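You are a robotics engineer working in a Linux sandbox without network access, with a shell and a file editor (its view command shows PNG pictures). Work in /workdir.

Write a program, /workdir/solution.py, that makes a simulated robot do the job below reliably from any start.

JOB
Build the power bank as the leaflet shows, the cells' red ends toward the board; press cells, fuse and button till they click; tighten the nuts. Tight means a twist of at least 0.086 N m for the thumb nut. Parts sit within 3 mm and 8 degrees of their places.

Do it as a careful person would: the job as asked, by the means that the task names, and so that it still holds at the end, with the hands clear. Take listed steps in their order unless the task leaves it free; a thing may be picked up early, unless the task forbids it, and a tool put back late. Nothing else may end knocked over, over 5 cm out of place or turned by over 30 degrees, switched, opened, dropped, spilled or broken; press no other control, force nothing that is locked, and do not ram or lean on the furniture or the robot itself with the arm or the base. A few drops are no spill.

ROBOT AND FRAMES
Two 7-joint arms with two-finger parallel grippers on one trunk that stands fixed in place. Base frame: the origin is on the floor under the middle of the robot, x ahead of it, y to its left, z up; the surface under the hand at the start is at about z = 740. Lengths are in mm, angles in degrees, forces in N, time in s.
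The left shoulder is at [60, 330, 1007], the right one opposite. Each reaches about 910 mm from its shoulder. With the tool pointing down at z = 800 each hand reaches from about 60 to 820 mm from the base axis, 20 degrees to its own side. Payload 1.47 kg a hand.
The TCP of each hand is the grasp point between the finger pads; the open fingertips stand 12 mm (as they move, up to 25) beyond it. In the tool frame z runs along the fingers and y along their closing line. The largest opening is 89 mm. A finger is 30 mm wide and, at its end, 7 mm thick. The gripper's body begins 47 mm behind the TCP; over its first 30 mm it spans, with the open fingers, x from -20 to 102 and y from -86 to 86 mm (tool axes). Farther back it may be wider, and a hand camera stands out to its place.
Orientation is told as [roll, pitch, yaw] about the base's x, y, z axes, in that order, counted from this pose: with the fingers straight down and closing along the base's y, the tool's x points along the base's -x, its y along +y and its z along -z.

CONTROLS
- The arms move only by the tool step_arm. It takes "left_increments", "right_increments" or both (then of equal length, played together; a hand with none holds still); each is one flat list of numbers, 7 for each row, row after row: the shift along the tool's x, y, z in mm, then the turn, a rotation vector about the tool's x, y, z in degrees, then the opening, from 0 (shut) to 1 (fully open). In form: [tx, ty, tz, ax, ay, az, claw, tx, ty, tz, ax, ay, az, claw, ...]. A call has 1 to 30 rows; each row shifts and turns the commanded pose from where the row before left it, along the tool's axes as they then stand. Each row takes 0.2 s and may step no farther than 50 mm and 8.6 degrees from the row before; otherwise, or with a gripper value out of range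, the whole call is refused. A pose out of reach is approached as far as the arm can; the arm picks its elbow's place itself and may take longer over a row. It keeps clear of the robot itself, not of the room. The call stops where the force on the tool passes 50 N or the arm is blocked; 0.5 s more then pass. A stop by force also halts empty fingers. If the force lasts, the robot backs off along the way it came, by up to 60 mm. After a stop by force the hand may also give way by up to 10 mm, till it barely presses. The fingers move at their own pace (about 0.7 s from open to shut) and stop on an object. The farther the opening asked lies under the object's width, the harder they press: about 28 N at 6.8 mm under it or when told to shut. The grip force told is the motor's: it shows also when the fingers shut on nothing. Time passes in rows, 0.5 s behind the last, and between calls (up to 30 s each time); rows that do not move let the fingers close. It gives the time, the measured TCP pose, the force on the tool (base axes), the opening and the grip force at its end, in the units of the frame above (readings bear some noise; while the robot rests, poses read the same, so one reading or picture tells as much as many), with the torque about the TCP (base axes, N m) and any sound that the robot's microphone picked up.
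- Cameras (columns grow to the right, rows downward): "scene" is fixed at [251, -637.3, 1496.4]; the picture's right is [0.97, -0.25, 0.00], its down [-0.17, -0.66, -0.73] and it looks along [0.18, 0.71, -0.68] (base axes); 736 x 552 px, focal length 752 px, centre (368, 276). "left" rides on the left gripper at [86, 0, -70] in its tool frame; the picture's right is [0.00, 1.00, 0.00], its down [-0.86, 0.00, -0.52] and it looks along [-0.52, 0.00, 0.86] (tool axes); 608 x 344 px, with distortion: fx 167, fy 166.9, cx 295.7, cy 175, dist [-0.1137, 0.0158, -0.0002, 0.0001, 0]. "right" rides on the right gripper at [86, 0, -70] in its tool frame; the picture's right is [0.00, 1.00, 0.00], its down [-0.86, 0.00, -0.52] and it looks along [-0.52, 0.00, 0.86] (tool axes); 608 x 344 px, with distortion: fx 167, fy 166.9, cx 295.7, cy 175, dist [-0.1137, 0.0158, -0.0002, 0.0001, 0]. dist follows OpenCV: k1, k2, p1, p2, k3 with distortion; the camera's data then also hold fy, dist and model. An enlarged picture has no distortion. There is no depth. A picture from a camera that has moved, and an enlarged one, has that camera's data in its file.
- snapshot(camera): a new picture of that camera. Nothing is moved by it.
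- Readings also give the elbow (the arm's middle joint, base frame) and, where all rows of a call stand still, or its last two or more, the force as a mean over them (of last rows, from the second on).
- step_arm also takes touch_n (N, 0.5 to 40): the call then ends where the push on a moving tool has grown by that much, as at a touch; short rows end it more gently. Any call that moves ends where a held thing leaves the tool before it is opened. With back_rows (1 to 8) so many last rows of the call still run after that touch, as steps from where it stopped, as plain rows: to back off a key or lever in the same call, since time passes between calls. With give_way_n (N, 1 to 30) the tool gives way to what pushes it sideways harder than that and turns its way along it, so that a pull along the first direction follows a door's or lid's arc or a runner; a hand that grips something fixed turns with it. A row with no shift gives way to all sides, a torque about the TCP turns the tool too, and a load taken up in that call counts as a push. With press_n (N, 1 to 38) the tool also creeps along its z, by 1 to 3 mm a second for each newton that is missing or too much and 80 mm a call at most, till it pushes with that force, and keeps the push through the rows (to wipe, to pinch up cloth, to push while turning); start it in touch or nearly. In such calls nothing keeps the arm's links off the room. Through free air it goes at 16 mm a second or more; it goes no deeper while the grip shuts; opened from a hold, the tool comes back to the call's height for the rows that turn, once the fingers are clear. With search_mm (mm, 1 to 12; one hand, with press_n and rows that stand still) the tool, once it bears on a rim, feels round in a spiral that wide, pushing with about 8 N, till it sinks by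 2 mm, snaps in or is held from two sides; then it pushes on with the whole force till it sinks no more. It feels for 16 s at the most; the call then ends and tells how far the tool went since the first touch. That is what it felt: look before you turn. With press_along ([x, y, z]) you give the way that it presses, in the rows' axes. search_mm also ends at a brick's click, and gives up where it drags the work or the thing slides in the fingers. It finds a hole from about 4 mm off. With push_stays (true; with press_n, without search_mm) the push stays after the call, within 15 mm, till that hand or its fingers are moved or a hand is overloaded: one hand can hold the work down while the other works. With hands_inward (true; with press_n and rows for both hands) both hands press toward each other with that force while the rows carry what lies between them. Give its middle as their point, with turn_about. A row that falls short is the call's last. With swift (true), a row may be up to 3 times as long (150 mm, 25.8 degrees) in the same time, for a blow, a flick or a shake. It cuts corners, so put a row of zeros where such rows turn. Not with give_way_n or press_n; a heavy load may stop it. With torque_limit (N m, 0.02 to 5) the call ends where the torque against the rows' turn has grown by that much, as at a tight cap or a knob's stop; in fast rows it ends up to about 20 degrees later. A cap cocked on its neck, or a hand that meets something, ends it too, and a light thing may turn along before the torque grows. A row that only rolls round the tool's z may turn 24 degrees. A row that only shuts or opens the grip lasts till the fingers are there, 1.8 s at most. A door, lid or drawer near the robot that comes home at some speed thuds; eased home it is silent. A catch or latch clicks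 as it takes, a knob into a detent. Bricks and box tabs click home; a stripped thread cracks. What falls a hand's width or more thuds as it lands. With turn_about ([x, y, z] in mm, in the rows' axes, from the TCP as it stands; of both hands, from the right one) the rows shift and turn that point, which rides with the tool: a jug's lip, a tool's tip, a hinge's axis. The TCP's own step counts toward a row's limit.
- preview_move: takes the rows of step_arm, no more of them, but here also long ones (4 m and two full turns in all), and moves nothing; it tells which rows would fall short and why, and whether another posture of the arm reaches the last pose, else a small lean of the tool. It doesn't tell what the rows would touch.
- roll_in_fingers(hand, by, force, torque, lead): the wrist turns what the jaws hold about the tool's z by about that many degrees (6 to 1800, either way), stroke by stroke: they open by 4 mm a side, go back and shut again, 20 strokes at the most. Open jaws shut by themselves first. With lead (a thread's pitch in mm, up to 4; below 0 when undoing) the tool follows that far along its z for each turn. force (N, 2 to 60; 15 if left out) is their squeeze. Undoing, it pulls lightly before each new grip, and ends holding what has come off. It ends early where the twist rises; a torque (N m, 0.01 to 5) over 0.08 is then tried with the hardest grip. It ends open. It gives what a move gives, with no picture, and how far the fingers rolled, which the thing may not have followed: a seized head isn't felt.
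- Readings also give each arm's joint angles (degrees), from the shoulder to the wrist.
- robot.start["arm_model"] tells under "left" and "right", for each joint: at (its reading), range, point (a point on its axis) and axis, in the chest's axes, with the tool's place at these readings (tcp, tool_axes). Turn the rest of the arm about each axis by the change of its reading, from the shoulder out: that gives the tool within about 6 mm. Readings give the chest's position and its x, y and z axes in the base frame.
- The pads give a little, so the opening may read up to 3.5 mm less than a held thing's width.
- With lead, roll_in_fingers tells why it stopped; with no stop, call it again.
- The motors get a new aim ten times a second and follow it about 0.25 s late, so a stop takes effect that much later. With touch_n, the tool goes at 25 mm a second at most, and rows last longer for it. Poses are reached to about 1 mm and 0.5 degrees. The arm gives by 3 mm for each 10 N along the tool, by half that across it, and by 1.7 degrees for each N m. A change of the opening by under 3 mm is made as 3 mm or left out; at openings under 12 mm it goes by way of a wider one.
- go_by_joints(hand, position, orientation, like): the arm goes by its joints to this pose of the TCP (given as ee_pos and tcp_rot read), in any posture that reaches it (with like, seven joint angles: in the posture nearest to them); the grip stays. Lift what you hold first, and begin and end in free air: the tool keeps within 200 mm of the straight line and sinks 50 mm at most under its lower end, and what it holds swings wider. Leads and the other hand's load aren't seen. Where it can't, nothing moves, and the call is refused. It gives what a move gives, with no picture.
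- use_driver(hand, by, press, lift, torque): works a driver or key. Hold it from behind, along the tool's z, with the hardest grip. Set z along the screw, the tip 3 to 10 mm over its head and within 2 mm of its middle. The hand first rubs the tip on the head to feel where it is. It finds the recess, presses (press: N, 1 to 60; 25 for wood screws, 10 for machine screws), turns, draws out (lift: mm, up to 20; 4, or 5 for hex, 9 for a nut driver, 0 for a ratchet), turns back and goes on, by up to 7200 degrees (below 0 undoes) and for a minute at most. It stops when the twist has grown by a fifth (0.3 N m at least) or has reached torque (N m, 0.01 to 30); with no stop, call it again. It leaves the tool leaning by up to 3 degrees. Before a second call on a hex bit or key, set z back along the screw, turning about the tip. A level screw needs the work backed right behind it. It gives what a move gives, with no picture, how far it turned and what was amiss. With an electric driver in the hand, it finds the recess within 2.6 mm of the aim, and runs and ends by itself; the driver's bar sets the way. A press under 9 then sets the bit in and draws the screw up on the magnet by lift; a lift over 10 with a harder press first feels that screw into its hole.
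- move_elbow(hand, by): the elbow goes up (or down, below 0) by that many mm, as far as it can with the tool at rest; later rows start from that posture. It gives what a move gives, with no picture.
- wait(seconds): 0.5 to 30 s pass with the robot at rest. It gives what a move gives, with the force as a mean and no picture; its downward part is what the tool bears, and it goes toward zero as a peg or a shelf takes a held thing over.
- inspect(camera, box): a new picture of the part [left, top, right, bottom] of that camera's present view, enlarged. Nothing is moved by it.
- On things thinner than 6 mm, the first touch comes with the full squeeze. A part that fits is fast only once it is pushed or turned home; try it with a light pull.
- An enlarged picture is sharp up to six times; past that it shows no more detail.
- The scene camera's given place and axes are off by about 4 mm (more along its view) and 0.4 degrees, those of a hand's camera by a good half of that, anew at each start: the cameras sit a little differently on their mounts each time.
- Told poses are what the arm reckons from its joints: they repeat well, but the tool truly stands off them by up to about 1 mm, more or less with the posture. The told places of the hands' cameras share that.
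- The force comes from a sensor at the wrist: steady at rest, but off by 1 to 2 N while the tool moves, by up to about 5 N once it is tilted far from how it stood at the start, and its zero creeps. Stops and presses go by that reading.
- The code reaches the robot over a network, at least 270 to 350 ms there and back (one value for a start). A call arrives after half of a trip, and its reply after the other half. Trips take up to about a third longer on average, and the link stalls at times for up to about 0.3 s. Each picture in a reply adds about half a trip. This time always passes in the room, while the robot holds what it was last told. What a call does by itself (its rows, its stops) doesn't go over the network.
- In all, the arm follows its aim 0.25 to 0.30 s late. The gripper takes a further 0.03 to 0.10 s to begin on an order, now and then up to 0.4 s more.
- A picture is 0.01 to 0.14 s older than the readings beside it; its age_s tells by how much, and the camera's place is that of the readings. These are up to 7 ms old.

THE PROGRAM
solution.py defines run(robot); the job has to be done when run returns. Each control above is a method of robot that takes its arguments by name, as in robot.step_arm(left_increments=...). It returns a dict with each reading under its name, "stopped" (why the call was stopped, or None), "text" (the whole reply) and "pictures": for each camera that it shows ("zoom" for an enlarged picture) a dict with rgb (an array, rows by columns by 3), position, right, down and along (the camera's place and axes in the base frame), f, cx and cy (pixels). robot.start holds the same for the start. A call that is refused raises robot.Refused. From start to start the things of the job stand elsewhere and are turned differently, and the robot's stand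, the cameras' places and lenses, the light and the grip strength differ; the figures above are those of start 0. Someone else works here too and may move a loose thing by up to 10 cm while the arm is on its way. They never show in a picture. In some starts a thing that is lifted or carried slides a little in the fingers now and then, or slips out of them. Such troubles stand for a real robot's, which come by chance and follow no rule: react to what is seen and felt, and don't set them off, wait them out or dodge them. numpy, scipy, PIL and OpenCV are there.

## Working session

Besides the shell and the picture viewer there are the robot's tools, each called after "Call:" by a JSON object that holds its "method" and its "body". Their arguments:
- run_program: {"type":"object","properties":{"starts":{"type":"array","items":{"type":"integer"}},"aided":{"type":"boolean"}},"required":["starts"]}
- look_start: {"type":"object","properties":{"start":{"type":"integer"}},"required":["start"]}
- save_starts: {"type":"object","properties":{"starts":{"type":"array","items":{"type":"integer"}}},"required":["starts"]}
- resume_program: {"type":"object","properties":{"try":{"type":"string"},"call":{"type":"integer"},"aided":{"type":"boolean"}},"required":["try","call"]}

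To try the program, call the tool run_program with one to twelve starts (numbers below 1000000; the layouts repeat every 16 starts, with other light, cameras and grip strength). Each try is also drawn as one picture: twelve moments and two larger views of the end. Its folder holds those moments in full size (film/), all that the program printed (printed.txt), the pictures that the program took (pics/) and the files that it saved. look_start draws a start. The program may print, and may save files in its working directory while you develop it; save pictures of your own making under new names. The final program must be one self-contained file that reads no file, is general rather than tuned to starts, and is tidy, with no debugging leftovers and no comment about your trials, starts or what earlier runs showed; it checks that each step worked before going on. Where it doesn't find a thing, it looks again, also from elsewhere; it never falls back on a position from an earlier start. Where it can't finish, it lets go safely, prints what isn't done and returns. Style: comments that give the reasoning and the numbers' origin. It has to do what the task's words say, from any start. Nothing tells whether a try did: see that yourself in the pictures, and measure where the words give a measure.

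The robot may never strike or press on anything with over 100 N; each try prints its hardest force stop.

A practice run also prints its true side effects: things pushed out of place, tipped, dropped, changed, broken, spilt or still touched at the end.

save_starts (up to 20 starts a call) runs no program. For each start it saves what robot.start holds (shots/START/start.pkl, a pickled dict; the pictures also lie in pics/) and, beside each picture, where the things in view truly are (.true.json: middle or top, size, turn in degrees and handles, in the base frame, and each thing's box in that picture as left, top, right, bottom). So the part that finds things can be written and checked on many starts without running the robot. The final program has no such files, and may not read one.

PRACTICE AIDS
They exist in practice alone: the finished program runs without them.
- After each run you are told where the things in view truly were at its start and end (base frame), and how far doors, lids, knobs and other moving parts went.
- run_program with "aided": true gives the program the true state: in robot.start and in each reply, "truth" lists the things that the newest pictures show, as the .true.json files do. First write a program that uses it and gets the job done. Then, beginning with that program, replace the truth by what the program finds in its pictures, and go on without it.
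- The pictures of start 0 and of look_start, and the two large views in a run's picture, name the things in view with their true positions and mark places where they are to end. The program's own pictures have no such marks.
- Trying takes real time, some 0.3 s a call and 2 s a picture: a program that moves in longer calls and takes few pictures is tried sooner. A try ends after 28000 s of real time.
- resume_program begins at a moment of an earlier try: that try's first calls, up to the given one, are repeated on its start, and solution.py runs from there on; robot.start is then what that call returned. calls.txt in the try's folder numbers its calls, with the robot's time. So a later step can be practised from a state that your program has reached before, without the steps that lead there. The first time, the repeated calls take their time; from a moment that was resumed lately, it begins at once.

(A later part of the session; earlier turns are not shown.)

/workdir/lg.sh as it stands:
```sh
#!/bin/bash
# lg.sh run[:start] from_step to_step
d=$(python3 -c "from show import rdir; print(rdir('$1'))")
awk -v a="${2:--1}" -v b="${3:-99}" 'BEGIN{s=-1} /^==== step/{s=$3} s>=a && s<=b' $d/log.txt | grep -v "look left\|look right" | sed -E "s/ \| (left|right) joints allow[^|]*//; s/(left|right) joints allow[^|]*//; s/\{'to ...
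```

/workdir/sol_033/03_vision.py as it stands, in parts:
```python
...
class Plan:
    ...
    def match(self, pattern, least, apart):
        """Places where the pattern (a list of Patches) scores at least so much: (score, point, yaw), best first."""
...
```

Call:
{"method": "run_program", "body": {"starts": [48,49,50,52,53,54,55,56,58,59,61,63]}}

```text
start 48: the program ran to its end; ended at 1833 s after 590 calls; force stops 0; side effects: none; picture: runs/034_start48/film.png
truly, at the start (base frame, mm): contact plate middle [278.0, 135.0, 755.0], turned -90.0 degrees; contact plate middle [278.0, 95.0, 755.0], turned -90.0 degrees; contact plate middle [278.0, 55.0, 755.0], turned -90.0 degrees; cell clamp middle [468.0, 178.0, 744.0], turned 154.0 degrees; cell clamp middle [499.0, -167.0, 744.0], turned 146.0 degrees; circuit board middle [386.0, -135.0, 750.0], turned -142.0 degrees; clear cover middle [523.0, 55.0, 756.0], turned -90.0 degrees; blue cell middle [610.0, 182.0, 749.0], turned -16.0 degrees; blue cell middle [385.0, 272.0, 754.0], turned 108.0 degrees; blue cell middle [224.0, 212.0, 749.0], turned 52.0 degrees; blue cell middle [308.0, 184.0, 749.0], turned -11.0 degrees; orange fuse middle [493.0, -107.0, 743.0], turned -41.0 degrees; red button cap middle [345.0, 64.0, 747.0], turned 132.0 degrees; thumb nut middle [320.0, -108.0, 745.0], turned 75.0 degrees; thumb nut middle [264.0, -138.0, 745.0], turned -120.0 degrees; thumb nut middle [262.0, -61.0, 745.0], turned -178.0 degrees
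truly, at the end (base frame, mm): contact plate middle [407.0, 80.0, 762.0], turned -90.0 degrees; contact plate middle [407.0, 150.0, 762.0], turned -90.0 degrees; contact plate middle [408.0, 10.0, 762.0], turned -90.0 degrees; cell clamp middle [408.0, 45.0, 772.0], turned 90.0 degrees; cell clamp middle [408.0, 115.0, 772.0], turned 90.0 degrees; circuit board middle [408.0, -19.0, 764.0], turned -90.0 degrees; clear cover middle [407.0, 56.0, 779.0], turned -90.0 degrees; blue cell middle [396.0, 45.0, 759.0], turned -90.0 degrees; blue cell middle [419.0, 115.0, 759.0], turned -90.0 degrees; blue cell middle [396.0, 115.0, 759.0], turned -90.0 degrees; blue cell middle [419.0, 45.0, 759.0], turned -90.0 degrees; orange fuse middle [425.0, -19.0, 767.0], turned -90.0 degrees; red button cap middle [408.0, -19.0, 776.0], turned -104.0 degrees; thumb nut middle [427.0, -48.0, 787.0], turned 178.0 degrees; thumb nut middle [388.0, 160.0, 787.0], turned 10.0 degrees; thumb nut middle [388.0, -48.0, 787.0], turned -61.0 degrees
contact plate: it slipped out of the fingers
cell: it slipped out of the fingers
cell: it slipped out of the fingers
cell: it slipped out of the fingers
cell clamp: the fingers did not close on it as they should
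thumb nut: it did not come tight
thumb nut: it did not come tight
The power bank is built.

start 49: the program ran to its end; ended at 1666 s after 539 calls; force stops 0; side effects: none; picture: runs/034_start49/film.png
truly, at the start (base frame, mm): contact plate middle [428.0, -15.0, 755.0], turned -90.0 degrees; contact plate middle [428.0, -55.0, 755.0], turned -90.0 degrees; contact plate middle [428.0, -95.0, 755.0], turned -90.0 degrees; cell clamp middle [468.0, -259.0, 744.0], turned 123.0 degrees; cell clamp middle [355.0, -194.0, 744.0], turned 7.0 degrees; circuit board middle [747.0, -258.0, 750.0], turned 26.0 degrees; clear cover middle [673.0, -95.0, 756.0], turned -90.0 degrees; blue cell middle [693.0, 92.0, 749.0], turned 99.0 degrees; blue cell middle [490.0, -55.0, 749.0], turned 80.0 degrees; blue cell middle [530.0, 53.0, 751.0], turned -154.0 degrees; blue cell middle [384.0, 110.0, 749.0], turned -78.0 degrees; orange fuse middle [630.0, -92.0, 743.0], turned 87.0 degrees; red button cap middle [550.0, -305.0, 746.0], turned -113.0 degrees; thumb nut middle [649.0, -225.0, 745.0], turned 90.0 degrees; thumb nut middle [620.0, -340.0, 745.0], turned -78.0 degrees; thumb nut middle [355.0, 0.0, 745.0], turned -25.0 degrees
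truly, at the end (base frame, mm): contact plate middle [558.0, -1.0, 762.0], turned -90.0 degrees; contact plate middle [558.0, -71.0, 762.0], turned -90.0 degrees; contact plate middle [558.0, -140.0, 762.0], turned -90.0 degrees; cell clamp middle [558.0, -105.0, 772.0], turned 90.0 degrees; cell clamp middle [558.0, -36.0, 772.0], turned 90.0 degrees; circuit board middle [559.0, -169.0, 764.0], turned -90.0 degrees; clear cover middle [559.0, -96.0, 779.0], turned -90.0 degrees; blue cell middle [569.0, -105.0, 759.0], turned -90.0 degrees; blue cell middle [547.0, -36.0, 759.0], turned -90.0 degrees; blue cell middle [569.0, -36.0, 759.0], turned -90.0 degrees; blue cell middle [547.0, -105.0, 759.0], turned -90.0 degrees; orange fuse middle [576.0, -169.0, 766.0], turned -90.0 degrees; red button cap middle [559.0, -169.0, 776.0], turned -11.0 degrees; thumb nut middle [577.0, 9.0, 787.0], turned -164.0 degrees; thumb nut middle [578.0, -199.0, 787.0], turned -53.0 degrees; thumb nut middle [539.0, -199.0, 787.0], turned 39.0 degrees
cell: it slipped out of the fingers
cell clamp: the fingers did not close on it as they should
The power bank is built.

start 50: the program ran to its end; ended at 1549 s after 491 calls; force stops 0; side effects: none; picture: runs/034_start50/film.png
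truly, at the start (base frame, mm): contact plate middle [378.0, 85.0, 755.0], turned -90.0 degrees; contact plate middle [378.0, 45.0, 755.0], turned -90.0 degrees; contact plate middle [378.0, 5.0, 755.0], turned -90.0 degrees; cell clamp middle [538.0, -150.0, 744.0], turned -114.0 degrees; cell clamp middle [368.0, -191.0, 744.0], turned 167.0 degrees; circuit board middle [397.0, -118.0, 750.0], turned -30.0 degrees; clear cover middle [623.0, 5.0, 756.0], turned -90.0 degrees; blue cell middle [417.0, 144.0, 749.0], turned 33.0 degrees; blue cell middle [338.0, 211.0, 749.0], turned 18.0 degrees; blue cell middle [309.0, 95.0, 749.0], turned -108.0 degrees; blue cell middle [559.0, 205.0, 754.0], turned -90.0 degrees; orange fuse middle [325.0, -124.0, 743.0], turned 0.0 degrees; red button cap middle [608.0, -229.0, 746.0], turned -78.0 degrees; thumb nut middle [326.0, -221.0, 745.0], turned -25.0 degrees; thumb nut middle [515.0, -213.0, 745.0], turned -137.0 degrees; thumb nut middle [465.0, -243.0, 745.0], turned 91.0 degrees
truly, at the end (base frame, mm): contact plate middle [508.0, -40.0, 762.0], turned -90.0 degrees; contact plate middle [508.0, 30.0, 762.0], turned -90.0 degrees; contact plate middle [508.0, 99.0, 762.0], turned -90.0 degrees; cell clamp middle [508.0, 64.0, 772.0], turned -90.0 degrees; cell clamp middle [508.0, -6.0, 772.0], turned -90.0 degrees; circuit board middle [507.0, -69.0, 764.0], turned -90.0 degrees; clear cover middle [507.0, 5.0, 779.0], turned -90.0 degrees; blue cell middle [519.0, -5.0, 759.0], turned -90.0 degrees; blue cell middle [497.0, -5.0, 759.0], turned -90.0 degrees; blue cell middle [497.0, 64.0, 759.0], turned -90.0 degrees; blue cell middle [519.0, 64.0, 759.0], turned -90.0 degrees; orange fuse middle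 [524.0, -70.0, 767.0], turned -90.0 degrees; red button cap middle [507.0, -69.0, 776.0], turned -31.0 degrees; thumb nut middle [527.0, -99.0, 787.0], turned 77.0 degrees; thumb nut middle [527.0, 109.0, 787.0], turned -22.0 degrees; thumb nut middle [488.0, -99.0, 787.0], turned 149.0 degrees
cell clamp: the fingers did not close on it as they should
The power bank is built.

start 52: the program ran to its end; ended at 1577 s after 523 calls; force stops 0; side effects: none; picture: runs/034_start52/film.png
truly, at the start (base frame, mm): contact plate middle [278.0, 35.0, 755.0], turned -90.0 degrees; contact plate middle [278.0, -5.0, 755.0], turned -90.0 degrees; contact plate middle [278.0, -45.0, 755.0], turned -90.0 degrees; cell clamp middle [423.0, -217.0, 744.0], turned 65.0 degrees; cell clamp middle [262.0, -150.0, 744.0], turned -5.0 degrees; circuit board middle [612.0, -193.0, 750.0], turned 39.0 degrees; clear cover middle [523.0, -45.0, 756.0], turned -90.0 degrees; blue cell middle [251.0, 93.0, 749.0], turned 178.0 degrees; blue cell middle [247.0, -236.0, 749.0], turned 27.0 degrees; blue cell middle [413.0, 155.0, 754.0], turned -90.0 degrees; blue cell middle [526.0, 130.0, 749.0], turned -51.0 degrees; orange fuse middle [387.0, -269.0, 743.0], turned 38.0 degrees; red button cap middle [463.0, -77.0, 746.0], turned -58.0 degrees; thumb nut middle [315.0, -225.0, 745.0], turned 150.0 degrees; thumb nut middle [540.0, -168.0, 745.0], turned 121.0 degrees; thumb nut middle [615.0, -131.0, 745.0], turned -92.0 degrees
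truly, at the end (base frame, mm): contact plate middle [407.0, -21.0, 762.0], turned -90.0 degrees; contact plate middle [407.0, -91.0, 762.0], turned -90.0 degrees; contact plate middle [408.0, 48.0, 762.0], turned -90.0 degrees; cell clamp middle [408.0, -57.0, 772.0], turned 90.0 degrees; cell clamp middle [407.0, 13.0, 772.0], turned 90.0 degrees; circuit board middle [407.0, -120.0, 764.0], turned -90.0 degrees; clear cover middle [408.0, -45.0, 779.0], turned -90.0 degrees; blue cell middle [396.0, -56.0, 759.0], turned -91.0 degrees; blue cell middle [396.0, 14.0, 759.0], turned -90.0 degrees; blue cell middle [419.0, 14.0, 759.0], turned -90.0 degrees; blue cell middle [419.0, -56.0, 759.0], turned -90.0 degrees; orange fuse middle [424.0, -121.0, 767.0], turned -90.0 degrees; red button cap middle [407.0, -120.0, 776.0], turned -36.0 degrees; thumb nut middle [388.0, -149.0, 787.0], turned -103.0 degrees; thumb nut middle [388.0, 59.0, 787.0], turned -108.0 degrees; thumb nut middle [427.0, -149.0, 787.0], turned -27.0 degrees
contact plate: the fingers did not close on it as they should
fuse: it slipped out of the fingers
The power bank is built.

start 53: the program ran to its end; ended at 1610 s after 512 calls; force stops 0; side effects: none; picture: runs/034_start53/film.png
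truly, at the start (base frame, mm): contact plate middle [278.0, 135.0, 755.0], turned -90.0 degrees; contact plate middle [278.0, 95.0, 755.0], turned -90.0 degrees; contact plate middle [278.0, 55.0, 755.0], turned -90.0 degrees; cell clamp middle [588.0, 70.0, 744.0], turned 172.0 degrees; cell clamp middle [622.0, -13.0, 744.0], turned 92.0 degrees; circuit board middle [334.0, -156.0, 750.0], turned 110.0 degrees; clear cover middle [523.0, 55.0, 756.0], turned -90.0 degrees; blue cell middle [571.0, 230.0, 749.0], turned -60.0 degrees; blue cell middle [365.0, 255.0, 754.0], turned -90.0 degrees; blue cell middle [413.0, 255.0, 754.0], turned -90.0 degrees; blue cell middle [242.0, 238.0, 749.0], turned -84.0 degrees; orange fuse middle [540.0, -174.0, 743.0], turned 12.0 degrees; red button cap middle [295.0, -29.0, 746.0], turned -42.0 degrees; thumb nut middle [318.0, -80.0, 745.0], turned -86.0 degrees; thumb nut middle [472.0, -1.0, 745.0], turned 137.0 degrees; thumb nut middle [338.0, 121.0, 745.0], turned 88.0 degrees
truly, at the end (base frame, mm): contact plate middle [408.0, 150.0, 762.0], turned -90.0 degrees; contact plate middle [407.0, 10.0, 762.0], turned -90.0 degrees; contact plate middle [408.0, 80.0, 762.0], turned -90.0 degrees; cell clamp middle [408.0, 115.0, 772.0], turned -90.0 degrees; cell clamp middle [408.0, 45.0, 772.0], turned -90.0 degrees; circuit board middle [407.0, -19.0, 764.0], turned -90.0 degrees; clear cover middle [408.0, 56.0, 779.0], turned -90.0 degrees; blue cell middle [397.0, 45.0, 759.0], turned -91.0 degrees; blue cell middle [397.0, 115.0, 759.0], turned -90.0 degrees; blue cell middle [419.0, 115.0, 759.0], turned -90.0 degrees; blue cell middle [419.0, 45.0, 759.0], turned -91.0 degrees; orange fuse middle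 [424.0, -20.0, 766.0], turned -90.0 degrees; red button cap middle [407.0, -19.0, 776.0], turned -46.0 degrees; thumb nut middle [388.0, -48.0, 787.0], turned 19.0 degrees; thumb nut middle [389.0, 160.0, 787.0], turned -96.0 degrees; thumb nut middle [427.0, -48.0, 787.0], turned -91.0 degrees
The power bank is built.

start 54: the program ran to its end; ended at 1618 s after 560 calls; force stops 0; side effects: none; picture: runs/034_start54/film.png
truly, at the start (base frame, mm): contact plate middle [428.0, 85.0, 755.0], turned -90.0 degrees; contact plate middle [428.0, 45.0, 755.0], turned -90.0 degrees; contact plate middle [428.0, 5.0, 755.0], turned -90.0 degrees; cell clamp middle [488.0, 122.0, 744.0], turned -116.0 degrees; cell clamp middle [460.0, -66.0, 744.0], turned -110.0 degrees; circuit board middle [487.0, -201.0, 750.0], turned -157.0 degrees; clear cover middle [673.0, 5.0, 756.0], turned -90.0 degrees; blue cell middle [368.0, 137.0, 749.0], turned 86.0 degrees; blue cell middle [488.0, 20.0, 749.0], turned 60.0 degrees; blue cell middle [720.0, 165.0, 749.0], turned 19.0 degrees; blue cell middle [692.0, 222.0, 749.0], turned -156.0 degrees; orange fuse middle [736.0, -58.0, 743.0], turned 154.0 degrees; red button cap middle [696.0, -142.0, 746.0], turned 16.0 degrees; thumb nut middle [663.0, -198.0, 745.0], turned 171.0 degrees; thumb nut middle [555.0, -176.0, 745.0], turned -76.0 degrees; thumb nut middle [619.0, 120.0, 745.0], turned 19.0 degrees
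truly, at the end (base frame, mm): contact plate middle [557.0, -41.0, 762.0], turned -90.0 degrees; contact plate middle [559.0, 99.0, 762.0], turned -90.0 degrees; contact plate middle [558.0, 29.0, 762.0], turned -90.0 degrees; cell clamp middle [558.0, 64.0, 772.0], turned -90.0 degrees; cell clamp middle [557.0, -6.0, 772.0], turned -91.0 degrees; circuit board middle [558.0, -70.0, 764.0], turned -90.0 degrees; clear cover middle [558.0, 5.0, 779.0], turned -90.0 degrees; blue cell middle [569.0, -6.0, 759.0], turned -90.0 degrees; blue cell middle [569.0, 64.0, 759.0], turned -90.0 degrees; blue cell middle [547.0, 64.0, 759.0], turned -90.0 degrees; blue cell middle [547.0, -6.0, 759.0], turned -90.0 degrees; red button cap middle [558.0, -70.0, 776.0], turned 4.0 degrees; thumb nut middle [578.0, 109.0, 787.0], turned -64.0 degrees; thumb nut middle [577.0, -99.0, 787.0], turned 31.0 degrees; thumb nut middle [538.0, -99.0, 787.0], turned 69.0 degrees; thumb nut middle [539.0, 109.0, 787.0], turned 88.0 degrees
The power bank is built.

start 55: the program ran to its end; ended at 1521 s after 481 calls; force stops 0; side effects: none; picture: runs/034_start55/film.png
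truly, at the start (base frame, mm): contact plate middle [428.0, 85.0, 755.0], turned -90.0 degrees; contact plate middle [428.0, 45.0, 755.0], turned -90.0 degrees; contact plate middle [428.0, 5.0, 755.0], turned -90.0 degrees; cell clamp middle [390.0, 218.0, 744.0], turned 28.0 degrees; cell clamp middle [499.0, -90.0, 744.0], turned -163.0 degrees; circuit board middle [468.0, -216.0, 750.0], turned -65.0 degrees; clear cover middle [673.0, 5.0, 756.0], turned -90.0 degrees; blue cell middle [394.0, 145.0, 749.0], turned -58.0 degrees; blue cell middle [710.0, 165.0, 749.0], turned 127.0 degrees; blue cell middle [482.0, 103.0, 749.0], turned -97.0 degrees; blue cell middle [615.0, -48.0, 749.0], turned 101.0 degrees; orange fuse middle [411.0, -208.0, 743.0], turned -6.0 degrees; red button cap middle [364.0, 57.0, 746.0], turned 10.0 degrees; thumb nut middle [529.0, -236.0, 745.0], turned 119.0 degrees; thumb nut middle [397.0, -66.0, 745.0], turned -114.0 degrees; thumb nut middle [391.0, -132.0, 745.0], turned -65.0 degrees
truly, at the end (base frame, mm): contact plate middle [559.0, -41.0, 762.0], turned -90.0 degrees; contact plate middle [558.0, 29.0, 762.0], turned -90.0 degrees; contact plate middle [559.0, 99.0, 762.0], turned -90.0 degrees; cell clamp middle [558.0, -6.0, 772.0], turned 90.0 degrees; cell clamp middle [558.0, 64.0, 772.0], turned 90.0 degrees; circuit board middle [558.0, -69.0, 764.0], turned -90.0 degrees; clear cover middle [559.0, 6.0, 779.0], turned -90.0 degrees; blue cell middle [570.0, -5.0, 759.0], turned -90.0 degrees; blue cell middle [570.0, 64.0, 759.0], turned -90.0 degrees; blue cell middle [547.0, 64.0, 759.0], turned -90.0 degrees; blue cell middle [547.0, -5.0, 759.0], turned -90.0 degrees; orange fuse middle [575.0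, -69.0, 766.0], turned -90.0 degrees; red button cap middle [558.0, -69.0, 776.0], turned -45.0 degrees; thumb nut middle [539.0, -99.0, 787.0], turned -125.0 degrees; thumb nut middle [578.0, 109.0, 787.0], turned -10.0 degrees; thumb nut middle [539.0, 109.0, 787.0], turned 41.0 degrees
cell: the fingers met something on the way down
thumb nut: it did not come tight
thumb nut: it did not come tight
The power bank is built.

start 56: the program ran to its end; ended at 1598 s after 493 calls; force stops 0; side effects: none; picture: runs/034_start56/film.png
truly, at the start (base frame, mm): contact plate middle [328.0, 35.0, 755.0], turned -90.0 degrees; contact plate middle [328.0, -5.0, 755.0], turned -90.0 degrees; contact plate middle [328.0, -45.0, 755.0], turned -90.0 degrees; cell clamp middle [640.0, -138.0, 744.0], turned 7.0 degrees; cell clamp middle [275.0, -171.0, 744.0], turned 14.0 degrees; circuit board middle [364.0, -216.0, 750.0], turned 132.0 degrees; clear cover middle [573.0, -45.0, 756.0], turned -90.0 degrees; blue cell middle [290.0, 112.0, 749.0], turned 103.0 degrees; blue cell middle [311.0, -90.0, 749.0], turned 151.0 degrees; blue cell middle [608.0, 154.0, 749.0], turned -173.0 degrees; blue cell middle [638.0, 108.0, 749.0], turned 174.0 degrees; orange fuse middle [659.0, -25.0, 743.0], turned 105.0 degrees; red button cap middle [351.0, -150.0, 746.0], turned -21.0 degrees; thumb nut middle [470.0, -215.0, 745.0], turned -114.0 degrees; thumb nut middle [294.0, -241.0, 745.0], turned -77.0 degrees; thumb nut middle [387.0, 22.0, 745.0], turned 96.0 degrees
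truly, at the end (base frame, mm): contact plate middle [457.0, 49.0, 762.0], turned -90.0 degrees; contact plate middle [458.0, -91.0, 762.0], turned -90.0 degrees; contact plate middle [458.0, -21.0, 762.0], turned -90.0 degrees; cell clamp middle [458.0, 14.0, 772.0], turned -90.0 degrees; cell clamp middle [458.0, -56.0, 772.0], turned 90.0 degrees; circuit board middle [458.0, -120.0, 764.0], turned -90.0 degrees; clear cover middle [458.0, -45.0, 779.0], turned -90.0 degrees; blue cell middle [446.0, -56.0, 759.0], turned -90.0 degrees; blue cell middle [469.0, -56.0, 759.0], turned -90.0 degrees; blue cell middle [469.0, 14.0, 759.0], turned -90.0 degrees; blue cell middle [446.0, 14.0, 759.0], turned -90.0 degrees; red button cap middle [458.0, -120.0, 776.0], turned 29.0 degrees; thumb nut middle [438.0, -149.0, 787.0], turned -1.0 degrees; thumb nut middle [438.0, 59.0, 787.0], turned 58.0 degrees; thumb nut middle [477.0, 59.0, 787.0], turned -146.0 degrees; thumb nut middle [477.0, -149.0, 787.0], turned -88.0 degrees
fuse: the left arm fell short
thumb nut: it did not come tight
The power bank is built.

start 58: the program ran to its end; ended at 483 s after 237 calls; force stops 0; side effects: none; picture: runs/034_start58/film.png
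truly, at the start (base frame, mm): contact plate middle [378.0, 85.0, 755.0], turned -90.0 degrees; contact plate middle [378.0, 45.0, 755.0], turned -90.0 degrees; contact plate middle [378.0, 5.0, 755.0], turned -90.0 degrees; cell clamp middle [610.0, -180.0, 744.0], turned 91.0 degrees; cell clamp middle [439.0, 131.0, 744.0], turned 9.0 degrees; circuit board middle [484.0, -192.0, 750.0], turned -79.0 degrees; clear cover middle [623.0, 5.0, 756.0], turned -90.0 degrees; blue cell middle [330.0, -44.0, 749.0], turned -34.0 degrees; blue cell middle [698.0, -22.0, 749.0], turned -101.0 degrees; blue cell middle [343.0, 198.0, 749.0], turned -119.0 degrees; blue cell middle [595.0, 240.0, 752.0], turned -173.0 degrees; orange fuse middle [705.0, -182.0, 743.0], turned -66.0 degrees; red button cap middle [549.0, -162.0, 746.0], turned 143.0 degrees; thumb nut middle [306.0, 73.0, 745.0], turned -45.0 degrees; thumb nut middle [357.0, -126.0, 745.0], turned 171.0 degrees; thumb nut middle [590.0, -146.0, 745.0], turned 36.0 degrees
truly, at the end (base frame, mm): contact plate middle [509.0, -41.0, 762.0], turned -90.0 degrees; contact plate middle [509.0, 30.0, 762.0], turned 90.0 degrees; contact plate middle [378.0, 5.0, 755.0], turned -90.0 degrees; cell clamp middle [610.0, -180.0, 744.0], turned 91.0 degrees; cell clamp middle [439.0, 131.0, 744.0], turned 9.0 degrees; circuit board middle [484.0, -192.0, 750.0], turned -79.0 degrees; clear cover middle [623.0, 5.0, 756.0], turned -90.0 degrees; blue cell middle [330.0, -44.0, 749.0], turned -34.0 degrees; blue cell middle [698.0, -22.0, 749.0], turned -101.0 degrees; blue cell middle [343.0, 198.0, 749.0], turned -119.0 degrees; blue cell middle [595.0, 240.0, 752.0], turned -173.0 degrees; orange fuse middle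 [705.0, -182.0, 743.0], turned -66.0 degrees; red button cap middle [549.0, -162.0, 746.0], turned 143.0 degrees; thumb nut middle [306.0, 73.0, 745.0], turned -45.0 degrees; thumb nut middle [357.0, -126.0, 745.0], turned 171.0 degrees; thumb nut middle [590.0, -146.0, 745.0], turned 36.0 degrees
contact plate: it would not go into its seat
Stopped: no contact plate was found.
Not done: contact plate, cell, cell, cell, cell, cell clamp, cell clamp, circuit board, fuse, button cap, cover, thumb nut, thumb nut, thumb nut, thumb nut.

start 59: the program ran to its end; ended at 1604 s after 500 calls; force stops 0; side effects: none; picture: runs/034_start59/film.png
truly, at the start (base frame, mm): contact plate middle [328.0, 185.0, 755.0], turned -90.0 degrees; contact plate middle [328.0, 145.0, 755.0], turned -90.0 degrees; contact plate middle [328.0, 105.0, 755.0], turned -90.0 degrees; cell clamp middle [382.0, -5.0, 744.0], turned 17.0 degrees; cell clamp middle [271.0, 249.0, 744.0], turned 18.0 degrees; circuit board middle [560.0, -64.0, 750.0], turned 97.0 degrees; clear cover middle [573.0, 105.0, 756.0], turned -90.0 degrees; blue cell middle [413.0, 276.0, 754.0], turned -95.0 degrees; blue cell middle [312.0, 262.0, 749.0], turned 50.0 degrees; blue cell middle [582.0, 330.0, 749.0], turned 175.0 degrees; blue cell middle [609.0, 285.0, 749.0], turned 1.0 degrees; orange fuse middle [298.0, 53.0, 743.0], turned 81.0 degrees; red button cap middle [442.0, -78.0, 746.0], turned -69.0 degrees; thumb nut middle [356.0, 60.0, 745.0], turned 104.0 degrees; thumb nut middle [589.0, -131.0, 745.0], turned 155.0 degrees; thumb nut middle [533.0, 134.0, 745.0], turned 172.0 degrees
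truly, at the end (base frame, mm): contact plate middle [458.0, 59.0, 762.0], turned -90.0 degrees; contact plate middle [457.0, 199.0, 762.0], turned -90.0 degrees; contact plate middle [457.0, 129.0, 762.0], turned -90.0 degrees; cell clamp middle [458.0, 94.0, 772.0], turned 90.0 degrees; cell clamp middle [457.0, 164.0, 772.0], turned -90.0 degrees; circuit board middle [458.0, 30.0, 764.0], turned -90.0 degrees; clear cover middle [458.0, 105.0, 779.0], turned -90.0 degrees; blue cell middle [469.0, 164.0, 759.0], turned -90.0 degrees; blue cell middle [446.0, 164.0, 759.0], turned -90.0 degrees; blue cell middle [469.0, 94.0, 759.0], turned -90.0 degrees; blue cell middle [446.0, 94.0, 759.0], turned -90.0 degrees; orange fuse middle [475.0, 29.0, 767.0], turned -90.0 degrees; red button cap middle [458.0, 30.0, 776.0], turned -29.0 degrees; thumb nut middle [438.0, 209.0, 787.0], turned -153.0 degrees; thumb nut middle [477.0, 209.0, 787.0], turned -77.0 degrees; thumb nut middle [438.0, 1.0, 787.0], turned -115.0 degrees
thumb nut: the fingers did not close on it as they should
solution.py:1118: RuntimeWarning: invalid value encountered in scalar divide
  dip = min(light[i] / min(light[:i].max(), light[i + 1:].max()) for i in range(1, len(light) - 1))
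The power bank is built.

start 61: the program ran to its end; ended at 1634 s after 535 calls; force stops 0; side effects: none; picture: runs/034_start61/film.png
truly, at the start (base frame, mm): contact plate middle [428.0, 35.0, 755.0], turned -90.0 degrees; contact plate middle [428.0, -5.0, 755.0], turned -90.0 degrees; contact plate middle [428.0, -45.0, 755.0], turned -90.0 degrees; cell clamp middle [620.0, 83.0, 744.0], turned 158.0 degrees; cell clamp middle [487.0, -41.0, 744.0], turned -167.0 degrees; circuit board middle [572.0, -241.0, 750.0], turned -96.0 degrees; clear cover middle [673.0, -45.0, 756.0], turned -90.0 degrees; blue cell middle [374.0, 122.0, 749.0], turned 66.0 degrees; blue cell middle [368.0, 14.0, 749.0], turned 98.0 degrees; blue cell middle [671.0, 154.0, 749.0], turned -117.0 degrees; blue cell middle [755.0, 4.0, 749.0], turned -107.0 degrees; orange fuse middle [609.0, -24.0, 745.0], turned 45.0 degrees; red button cap middle [744.0, -88.0, 746.0], turned -104.0 degrees; thumb nut middle [693.0, -296.0, 745.0], turned 168.0 degrees; thumb nut middle [632.0, -199.0, 745.0], turned -155.0 degrees; thumb nut middle [434.0, -122.0, 745.0], turned 43.0 degrees
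truly, at the end (base frame, mm): contact plate middle [558.0, 49.0, 762.0], turned -90.0 degrees; contact plate middle [558.0, -20.0, 762.0], turned -90.0 degrees; contact plate middle [559.0, -90.0, 762.0], turned -90.0 degrees; cell clamp middle [558.0, -55.0, 772.0], turned -90.0 degrees; cell clamp middle [558.0, 14.0, 772.0], turned -90.0 degrees; circuit board middle [559.0, -119.0, 764.0], turned -90.0 degrees; clear cover middle [559.0, -44.0, 779.0], turned -90.0 degrees; blue cell middle [547.0, -55.0, 759.0], turned -90.0 degrees; blue cell middle [547.0, 15.0, 759.0], turned -90.0 degrees; blue cell middle [570.0, -55.0, 759.0], turned -90.0 degrees; blue cell middle [569.0, 15.0, 759.0], turned -90.0 degrees; red button cap middle [559.0, -119.0, 776.0], turned -60.0 degrees; thumb nut middle [539.0, 59.0, 787.0], turned -54.0 degrees; thumb nut middle [578.0, -149.0, 787.0], turned -99.0 degrees; thumb nut middle [578.0, 59.0, 787.0], turned 137.0 degrees; thumb nut middle [539.0, -149.0, 787.0], turned -13.0 degrees
The power bank is built.

start 63: the program ran to its end; ended at 1717 s after 577 calls; force stops 0; side effects: none; picture: runs/034_start63/film.png
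truly, at the start (base frame, mm): contact plate middle [278.0, 185.0, 755.0], turned -90.0 degrees; contact plate middle [278.0, 145.0, 755.0], turned -90.0 degrees; contact plate middle [278.0, 105.0, 755.0], turned -90.0 degrees; cell clamp middle [406.0, -83.0, 744.0], turned -111.0 degrees; cell clamp middle [242.0, -119.0, 744.0], turned -70.0 degrees; circuit board middle [596.0, 44.0, 750.0], turned 21.0 degrees; clear cover middle [523.0, 105.0, 756.0], turned -90.0 degrees; blue cell middle [228.0, 125.0, 749.0], turned -89.0 degrees; blue cell middle [235.0, 277.0, 749.0], turned 53.0 degrees; blue cell middle [459.0, 283.0, 754.0], turned -93.0 degrees; blue cell middle [529.0, 284.0, 749.0], turned 39.0 degrees; orange fuse middle [335.0, -133.0, 743.0], turned -154.0 degrees; red button cap middle [353.0, 12.0, 746.0], turned -26.0 degrees; thumb nut middle [238.0, 22.0, 745.0], turned 31.0 degrees; thumb nut middle [355.0, 94.0, 745.0], turned -93.0 degrees; thumb nut middle [609.0, -64.0, 745.0], turned -70.0 degrees
truly, at the end (base frame, mm): contact plate middle [407.0, 129.0, 762.0], turned -90.0 degrees; contact plate middle [407.0, 60.0, 762.0], turned -90.0 degrees; contact plate middle [408.0, 199.0, 762.0], turned -90.0 degrees; cell clamp middle [407.0, 164.0, 772.0], turned -90.0 degrees; cell clamp middle [407.0, 94.0, 772.0], turned -90.0 degrees; circuit board middle [407.0, 31.0, 764.0], turned -90.0 degrees; clear cover middle [407.0, 105.0, 779.0], turned -90.0 degrees; blue cell middle [419.0, 94.0, 759.0], turned -90.0 degrees; blue cell middle [396.0, 164.0, 759.0], turned -90.0 degrees; blue cell middle [419.0, 164.0, 759.0], turned -90.0 degrees; blue cell middle [396.0, 94.0, 759.0], turned -90.0 degrees; orange fuse middle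 [424.0, 30.0, 766.0], turned -90.0 degrees; red button cap middle [407.0, 31.0, 776.0], turned -46.0 degrees; thumb nut middle [388.0, 209.0, 787.0], turned 171.0 degrees; thumb nut middle [427.0, 209.0, 787.0], turned 14.0 degrees; thumb nut middle [388.0, 1.0, 787.0], turned 134.0 degrees
cell: the fingers met something on the way down
cell: the fingers met something on the way down
cell: the fingers met something on the way down
cell: the fingers met something on the way down
cell: the fingers met something on the way down
cell: the fingers met something on the way down
cell: the fingers met something on the way down
cell: the fingers met something on the way down
cell: the fingers met something on the way down
circuit board: it slipped out of the fingers
thumb nut: it slipped out of the fingers
The power bank is built.
```

```bash
cd /workdir; cp -r sol sol_034; cat > ver.sh <<'EOF'
#!/bin/bash
# ver.sh run : clicks and nut torques per start
for d in runs/$1_start*; do echo "== $d"; awk '/^==== step/{s=$3} /heard/{match($0,/heard[^|]*/); h=substr($0,RSTART+7,28); if (s>=3&&s<=6||s==10||s==11) printf "%s:%s ", s, (h~/snap|click/?"C":"?" h)} /roll_in_fingers/{ if ($0~/torque asked/) printf "%s:T ", s; else printf "%s:x ", s}' $d/log.txt; echo; done
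EOF
chmod +x ver.sh; ./ver.sh 034; W=210 ./lg.sh 34:58 0 3 | head -70
```

```text
== runs/034_start48
3:C 4:C 5:C 6:C 10:C 11:C 13:x 13:x 13:T 14:x 14:x 14:T 15:x 15:T 16:x 16:T 
== runs/034_start49
3:C 4:C 5:C 6:C 10:C 11:C 13:x 13:T 14:x 14:T 15:x 15:T 16:x 16:T 
== runs/034_start50
3:C 4:C 5:C 6:C 10:C 11:C 13:x 13:T 14:x 14:T 15:x 15:T 16:x 16:T 
== runs/034_start52
3:C 4:C 5:C 6:C 10:?thud | stopped in row 10 (le 10:C 11:C 13:x 13:T 14:x 14:T 15:x 15:T 16:x 16:T 
== runs/034_start53
3:C 4:C 5:C 6:C 10:C 11:C 13:x 13:T 14:x 14:T 15:x 15:T 16:x 16:T 
== runs/034_start54
3:C 4:C 5:C 6:C 10:C 11:C 13:x 13:T 14:x 14:T 15:x 15:T 16:x 16:T 
== runs/034_start55
3:C 4:C 5:C 6:C 10:C 11:C 13:x 13:T 14:x 14:x 14:T 15:x 15:T 16:x 16:x 16:T 
== runs/034_start56
3:C 4:C 5:C 6:C 10:C 11:C 13:x 13:T 14:x 14:x 14:T 15:x 15:T 16:x 16:T 
== runs/034_start58

== runs/034_start59
3:C 4:C 5:C 6:C 10:C 11:C 13:x 13:T 14:x 14:T 15:x 15:T 16:x 16:T 
== runs/034_start61
3:C 4:C 5:C 6:C 10:C 11:C 13:x 13:T 14:x 14:T 15:x 15:T 16:x 16:T 
== runs/034_start63
3:C 4:C 5:C 6:C 10:C 11:C 13:x 13:T 14:x 14:T 15:x 15:T 16:x 16:T 
==== step 0 contact plate call 38 t101.3 cpu 21
#39 t111.0 l 7  [318.6 142.2 854.2] [-0.1 -0.2 135.0] F [0.1 -0.3 -0.2] w 88.9 J3 18 J7 -16 
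#41 t113.4 l 4  [379.8 80.9 855.3] [-0.3 0.1 135.0] F [0.1 -0.3 0.1] w 88.9 J3 22 J7 -8 
  @ spot contact plate [378.92  83.63 759.79   0.02  -0.03  -0.09] 0.77 [d001]
  @ spot contact plate [378.92  83.63 759.79   0.02  -0.03  -0.09] 0.77 [d002]
  @ plan left seat 0.18 12.5 [378.91  83.62 789.95] 179.91 
#43 t118.6 l 7  [378.8 83.8 824.8] [0.3 0.1 180.0] F [0.0 0.0 -0.4] w 12.2 J3 22 J7 38 
  @ measure [378.71  84.08 758.69   0.07  -0.01  -0.07] [378.73  84.09 758.69   0.09  -0.01  -0.09] 0.91 0.82 [d003]
  @ plan left seat 0.18 12.5 [378.73  84.04 788.86] 179.91 
#45 t120.9 l 1  [379.2 83.8 821.2] [-0.2 -0.1 179.9] F [-0.2 -0.4 -0.2] w 12.2 J3 22 J7 39 
#46 t123.9 l 10 T3 [378.1 83.8 789.3] [-0.2 -0.1 179.9] F [0.0 -0.3 -0.3] w 12.2 J3 21 J7 42 
#47 t125.2 l 1  [378.0 83.8 789.2] [-0.2 -0.1 179.9] F [0.4 -0.1 -0.2] w 2.8 J3 21 J7 42 
#48 t126.7 l 3  [378.0 83.5 842.0] [-0.2 -0.1 179.9] F [0.0 -0.3 -0.6] w 2.8 J3 22 J7 37 
#49 t128.7 l 5  [443.8 -39.2 842.8] [0.2 0.0 -179.6] F [0.1 -0.3 -0.2] w 2.8 J3 22 J7 52 
#50 t130.2 l 3  [508.0 -39.2 842.6] [0.2 0.0 -179.6] F [-0.1 -0.4 -0.2] w 2.8 J3 20 J7 48 
  @ in hand [   0.43   -0.     30.45   -0.   -179.92    0.  ] [   0.38    0.26   28.29    0.   -179.92    0.  ] 0.4 [d004]
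  @ sight [508.3    4.82 741.88  -0.01   0.03   0.17] 0.35 [0.05 0.03 0.08] [d005]
#52 t132.4 l 1  [507.9 -41.6 839.3] [-0.3 -0.2 179.9] F [-0.1 -0.5 -0.3] w 2.8 J3 20 J7 48 
#53 t136.7 l 19 T3 [508.0 -41.4 796.0] [0.1 -0.1 179.9] F [0.3 -0.3 0.0] w 2.8 J3 19 J7 48 | stopped in row 17 (left hand): TOUCH
  @ lowered 3.42 [ 0.06  0.64 -3.42] 
#54 t138.2 l 2  [507.9 -40.6 840.3] [0.1 -0.1 179.9] F [0.0 -0.4 -0.2] w 2.8 J3 20 J7 47 
#55 t139.5 l 2  [507.9 -40.7 840.3] [0.1 -0.1 -179.6] F [0.2 -0.4 -0.3] w 2.8 J3 20 J7 48 
  @ in hand [   0.38    0.26   28.29    0.   -179.92    0.  ] [   0.34    0.62   29.81   -0.   -179.9     0.  ] 0.39 [d006]
  @ sight [508.88   4.94 743.92   0.05  -0.08   0.27] 0.53 [0.04 0.02 0.06] [d007]
#57 t141.6 l 1  [509.5 -40.4 836.5] [0.2 -0.1 -179.6] F [-0.1 -0.3 0.2] w 2.8 J3 19 J7 48 
#58 t146.1 l 17 T3 [508.3 -41.0 796.3] [-0.1 0.3 -179.6] F [0.3 -0.4 0.4] w 2.8 J3 18 J7 49 | stopped in row 17 (left hand): TOUCH
  @ lowered 0.21 [-0.22  0.66 -0.21] 
#59 t147.5 l 1  [507.8 -40.1 796.2] [-0.1 0.3 -179.6] F [0.0 -0.1 -0.2] w 12.9 J3 18 J7 49 
#60 t148.8 l 2  [507.8 -40.3 824.2] [0.0 0.3 -179.6] F [0.2 -0.3 -0.3] w 12.9 J3 19 J7 48 
#61 t150.1 l 2  [509.2 -41.1 839.7] [-0.2 -0.1 -179.6] F [0.1 -0.4 -0.3] w 88.9 J3 19 J7 48 
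  @ sight [509.14   4.94 743.95   0.07  -0.21   0.32] 0.61 [0.05 0.02 0.07] [d008]
  @ check [-0.66 -2.19  0.06 -0.04  0.16 -0.26] 0.83 0.15 [d009]
==== step 1 contact plate call 62 t150.1 cpu 29
#63 t153.7 l 8  [317.1 101.3 855.5] [0.1 -0.1 134.9] F [-0.1 0.2 -0.1] w 88.9 J3 25 J7 -11 
#65 t156.1 l 4  [378.1 40.3 855.0] [0.1 -0.3 134.9] F [-0.2 -0.5 -0.2] w 88.9 J3 28 J7 -2 
  @ spot contact plate [378.75  43.71 759.35   0.01  -0.03  -0.15] 0.8 [d010]
  @ spot contact plate [378.75  43.71 759.35   0.01  -0.03  -0.15] 0.8 [d011]
  @ plan left seat 0.11 12.5 [378.74  43.7  789.52] 179.85 
#67 t161.0 l 7  [378.8 43.1 825.1] [0.2 0.2 179.7] F [0.1 -0.5 -0.3] w 12.9 J3 25 J7 45 
  @ measure [378.38  44.1  758.54   0.09   0.01  -0.06] [378.35  44.11 758.55   0.11   0.02  -0.08] 0.9 0.84 [d012]
  @ plan left seat 0.11 12.5 [378.36  44.05 788.71] 179.92 
#69 t163.4 l 1  [378.5 43.9 821.4] [-0.3 0.0 -179.8] F [0.2 -0.3 -0.2] w 12.9 J3 25 J7 46 
#70 t166.3 l 10 T3 [378.3 43.5 788.2] [-0.3 0.0 -179.8] F [-0.1 0.0 -0.2] w 12.9 J3 24 J7 49 
#71 t167.6 l 1  [378.4 43.6 788.3] [-0.3 0.0 179.7] F [0.1 -0.6 -0.1] w 3.1 J3 24 J7 48 
#72 t169.2 l 3  [377.2 43.7 842.3] [-0.2 0.0 179.7] F [0.0 -0.2 0.0] w 2.8 J3 26 J7 44 
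#73 t170.8 l 3  [443.7 29.0 841.7] [0.2 0.2 -179.9] F [0.2 -0.3 -0.7] w 2.8 J3 23 J7 44 
#74 t172.3 l 3  [508.7 29.2 841.1] [0.1 0.3 -179.5] F [0.2 -0.3 -0.2] w 2.8 J3 20 J7 42 
  @ in hand [ -0.17  -0.    29.83   0.   179.98  -0.  ] [ -0.22   0.55  28.44  -0.01 179.97  -0.  ] 0.39 [d013]
  @ sight [509.45   5.1  744.18   0.17  -0.31   0.35] 0.6 [0.04 0.02 0.05] [d014]
#76 t174.4 l 1  [509.0 29.2 837.1] [-0.3 0.1 -179.5] F [-0.2 0.0 -0.5] w 2.8 J3 20 J7 42 
#77 t176.5 l 18 T3 [509.7 29.0 821.1] [-0.2 0.2 -179.6] F [-0.2 -0.2 -0.3] w 2.8 J3 19 J7 42 | stopped in row 6 (left hand): TOUCH
  @ lowered 26.01 [  0.83   0.5  -26.01] 
#78 t177.7 l 1  [509.6 29.8 840.0] [-0.2 0.3 -179.6] F [-0.1 -0.4 -0.6] w 2.8 J3 20 J7 42 
#79 t179.0 l 2  [509.5 29.7 839.8] [-0.2 0.2 -179.6] F [0.0 -0.5 -0.5] w 2.8 J3 20 J7 42 
  @ in hand [ -0.22   0.55  28.44  -0.01 179.97  -0.  ] [ -0.24   1.26  29.3   -0.01 179.99   0.01] 0.35 [d015]
  @ sight [510.15   5.3  744.11   0.26  -0.39   0.12] 0.61 [0.04 0.02 0.05] [d016]
#81 t181.2 l 1  [508.7 30.6 835.6] [-0.5 0.7 180.0] F [0.1 -0.3 -0.3] w 2.8 J3 20 J7 42 
#82 t183.1 l 17 T3 [508.8 30.5 820.4] [-0.5 0.7 179.9] F [-0.1 -0.4 -0.3] w 2.8 J3 19 J7 42 | stopped in row 5 (left hand): TOUCH
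  @ lowered 24.48 [ -0.83  -0.22 -24.48] 
#83 t184.2 l 1  [509.6 31.1 841.8] [-0.1 0.4 -180.0] F [0.2 -0.2 -0.5] w 2.8 J3 20 J7 41 
#84 t185.5 l 2  [509.9 30.3 841.7] [-0.1 0.4 -180.0] F [0.1 -0.3 -0.1] w 2.8 J3 20 J7 41 
  @ in hand [ -0.24   1.26  29.3   -0.01 179.99   0.01] [  -0.32    1.45   29.5     0.01 -179.98   -0.02] 0.4 [d017]
  @ sight [510.08   5.01 744.24   0.34  -0.45   0.04] 0.65 [0.04 0.02 0.05] [d018]
#86 t187.7 l 1  [510.5 30.1 837.1] [-0.1 0.4 -180.0] F [0.1 -0.5 -0.4] w 2.8 J3 20 J7 41 
#87 t189.7 l 18 T3 [510.7 29.8 822.2] [-0.1 0.4 -180.0] F [0.1 -0.4 0.2] w 2.8 J3 19 J7 42 | stopped in row 5 (left hand): TOUCH
  @ lowered 25.9 [  0.43   0.27 -25.9 ] 
#88 t190.8 l 1  [511.4 30.6 841.7] [-0.3 0.5 -179.7] F [0.4 -0.6 -0.5] w 2.8 J3 19 J7 41 
#89 t192.2 l 2  [510.3 29.7 841.6] [-0.4 0.5 -179.6] F [0.0 -0.2 -0.3] w 2.8 J3 19 J7 42 
  @ in hand [  -0.32    1.45   29.5     0.01 -179.98   -0.02] [  -0.39    1.47   29.58    0.   -179.97   -0.03] 0.41 [d019]
  @ sight [509.99   5.07 744.13   0.41  -0.49   0.01] 0.66 [0.04 0.02 0.05] [d020]
```

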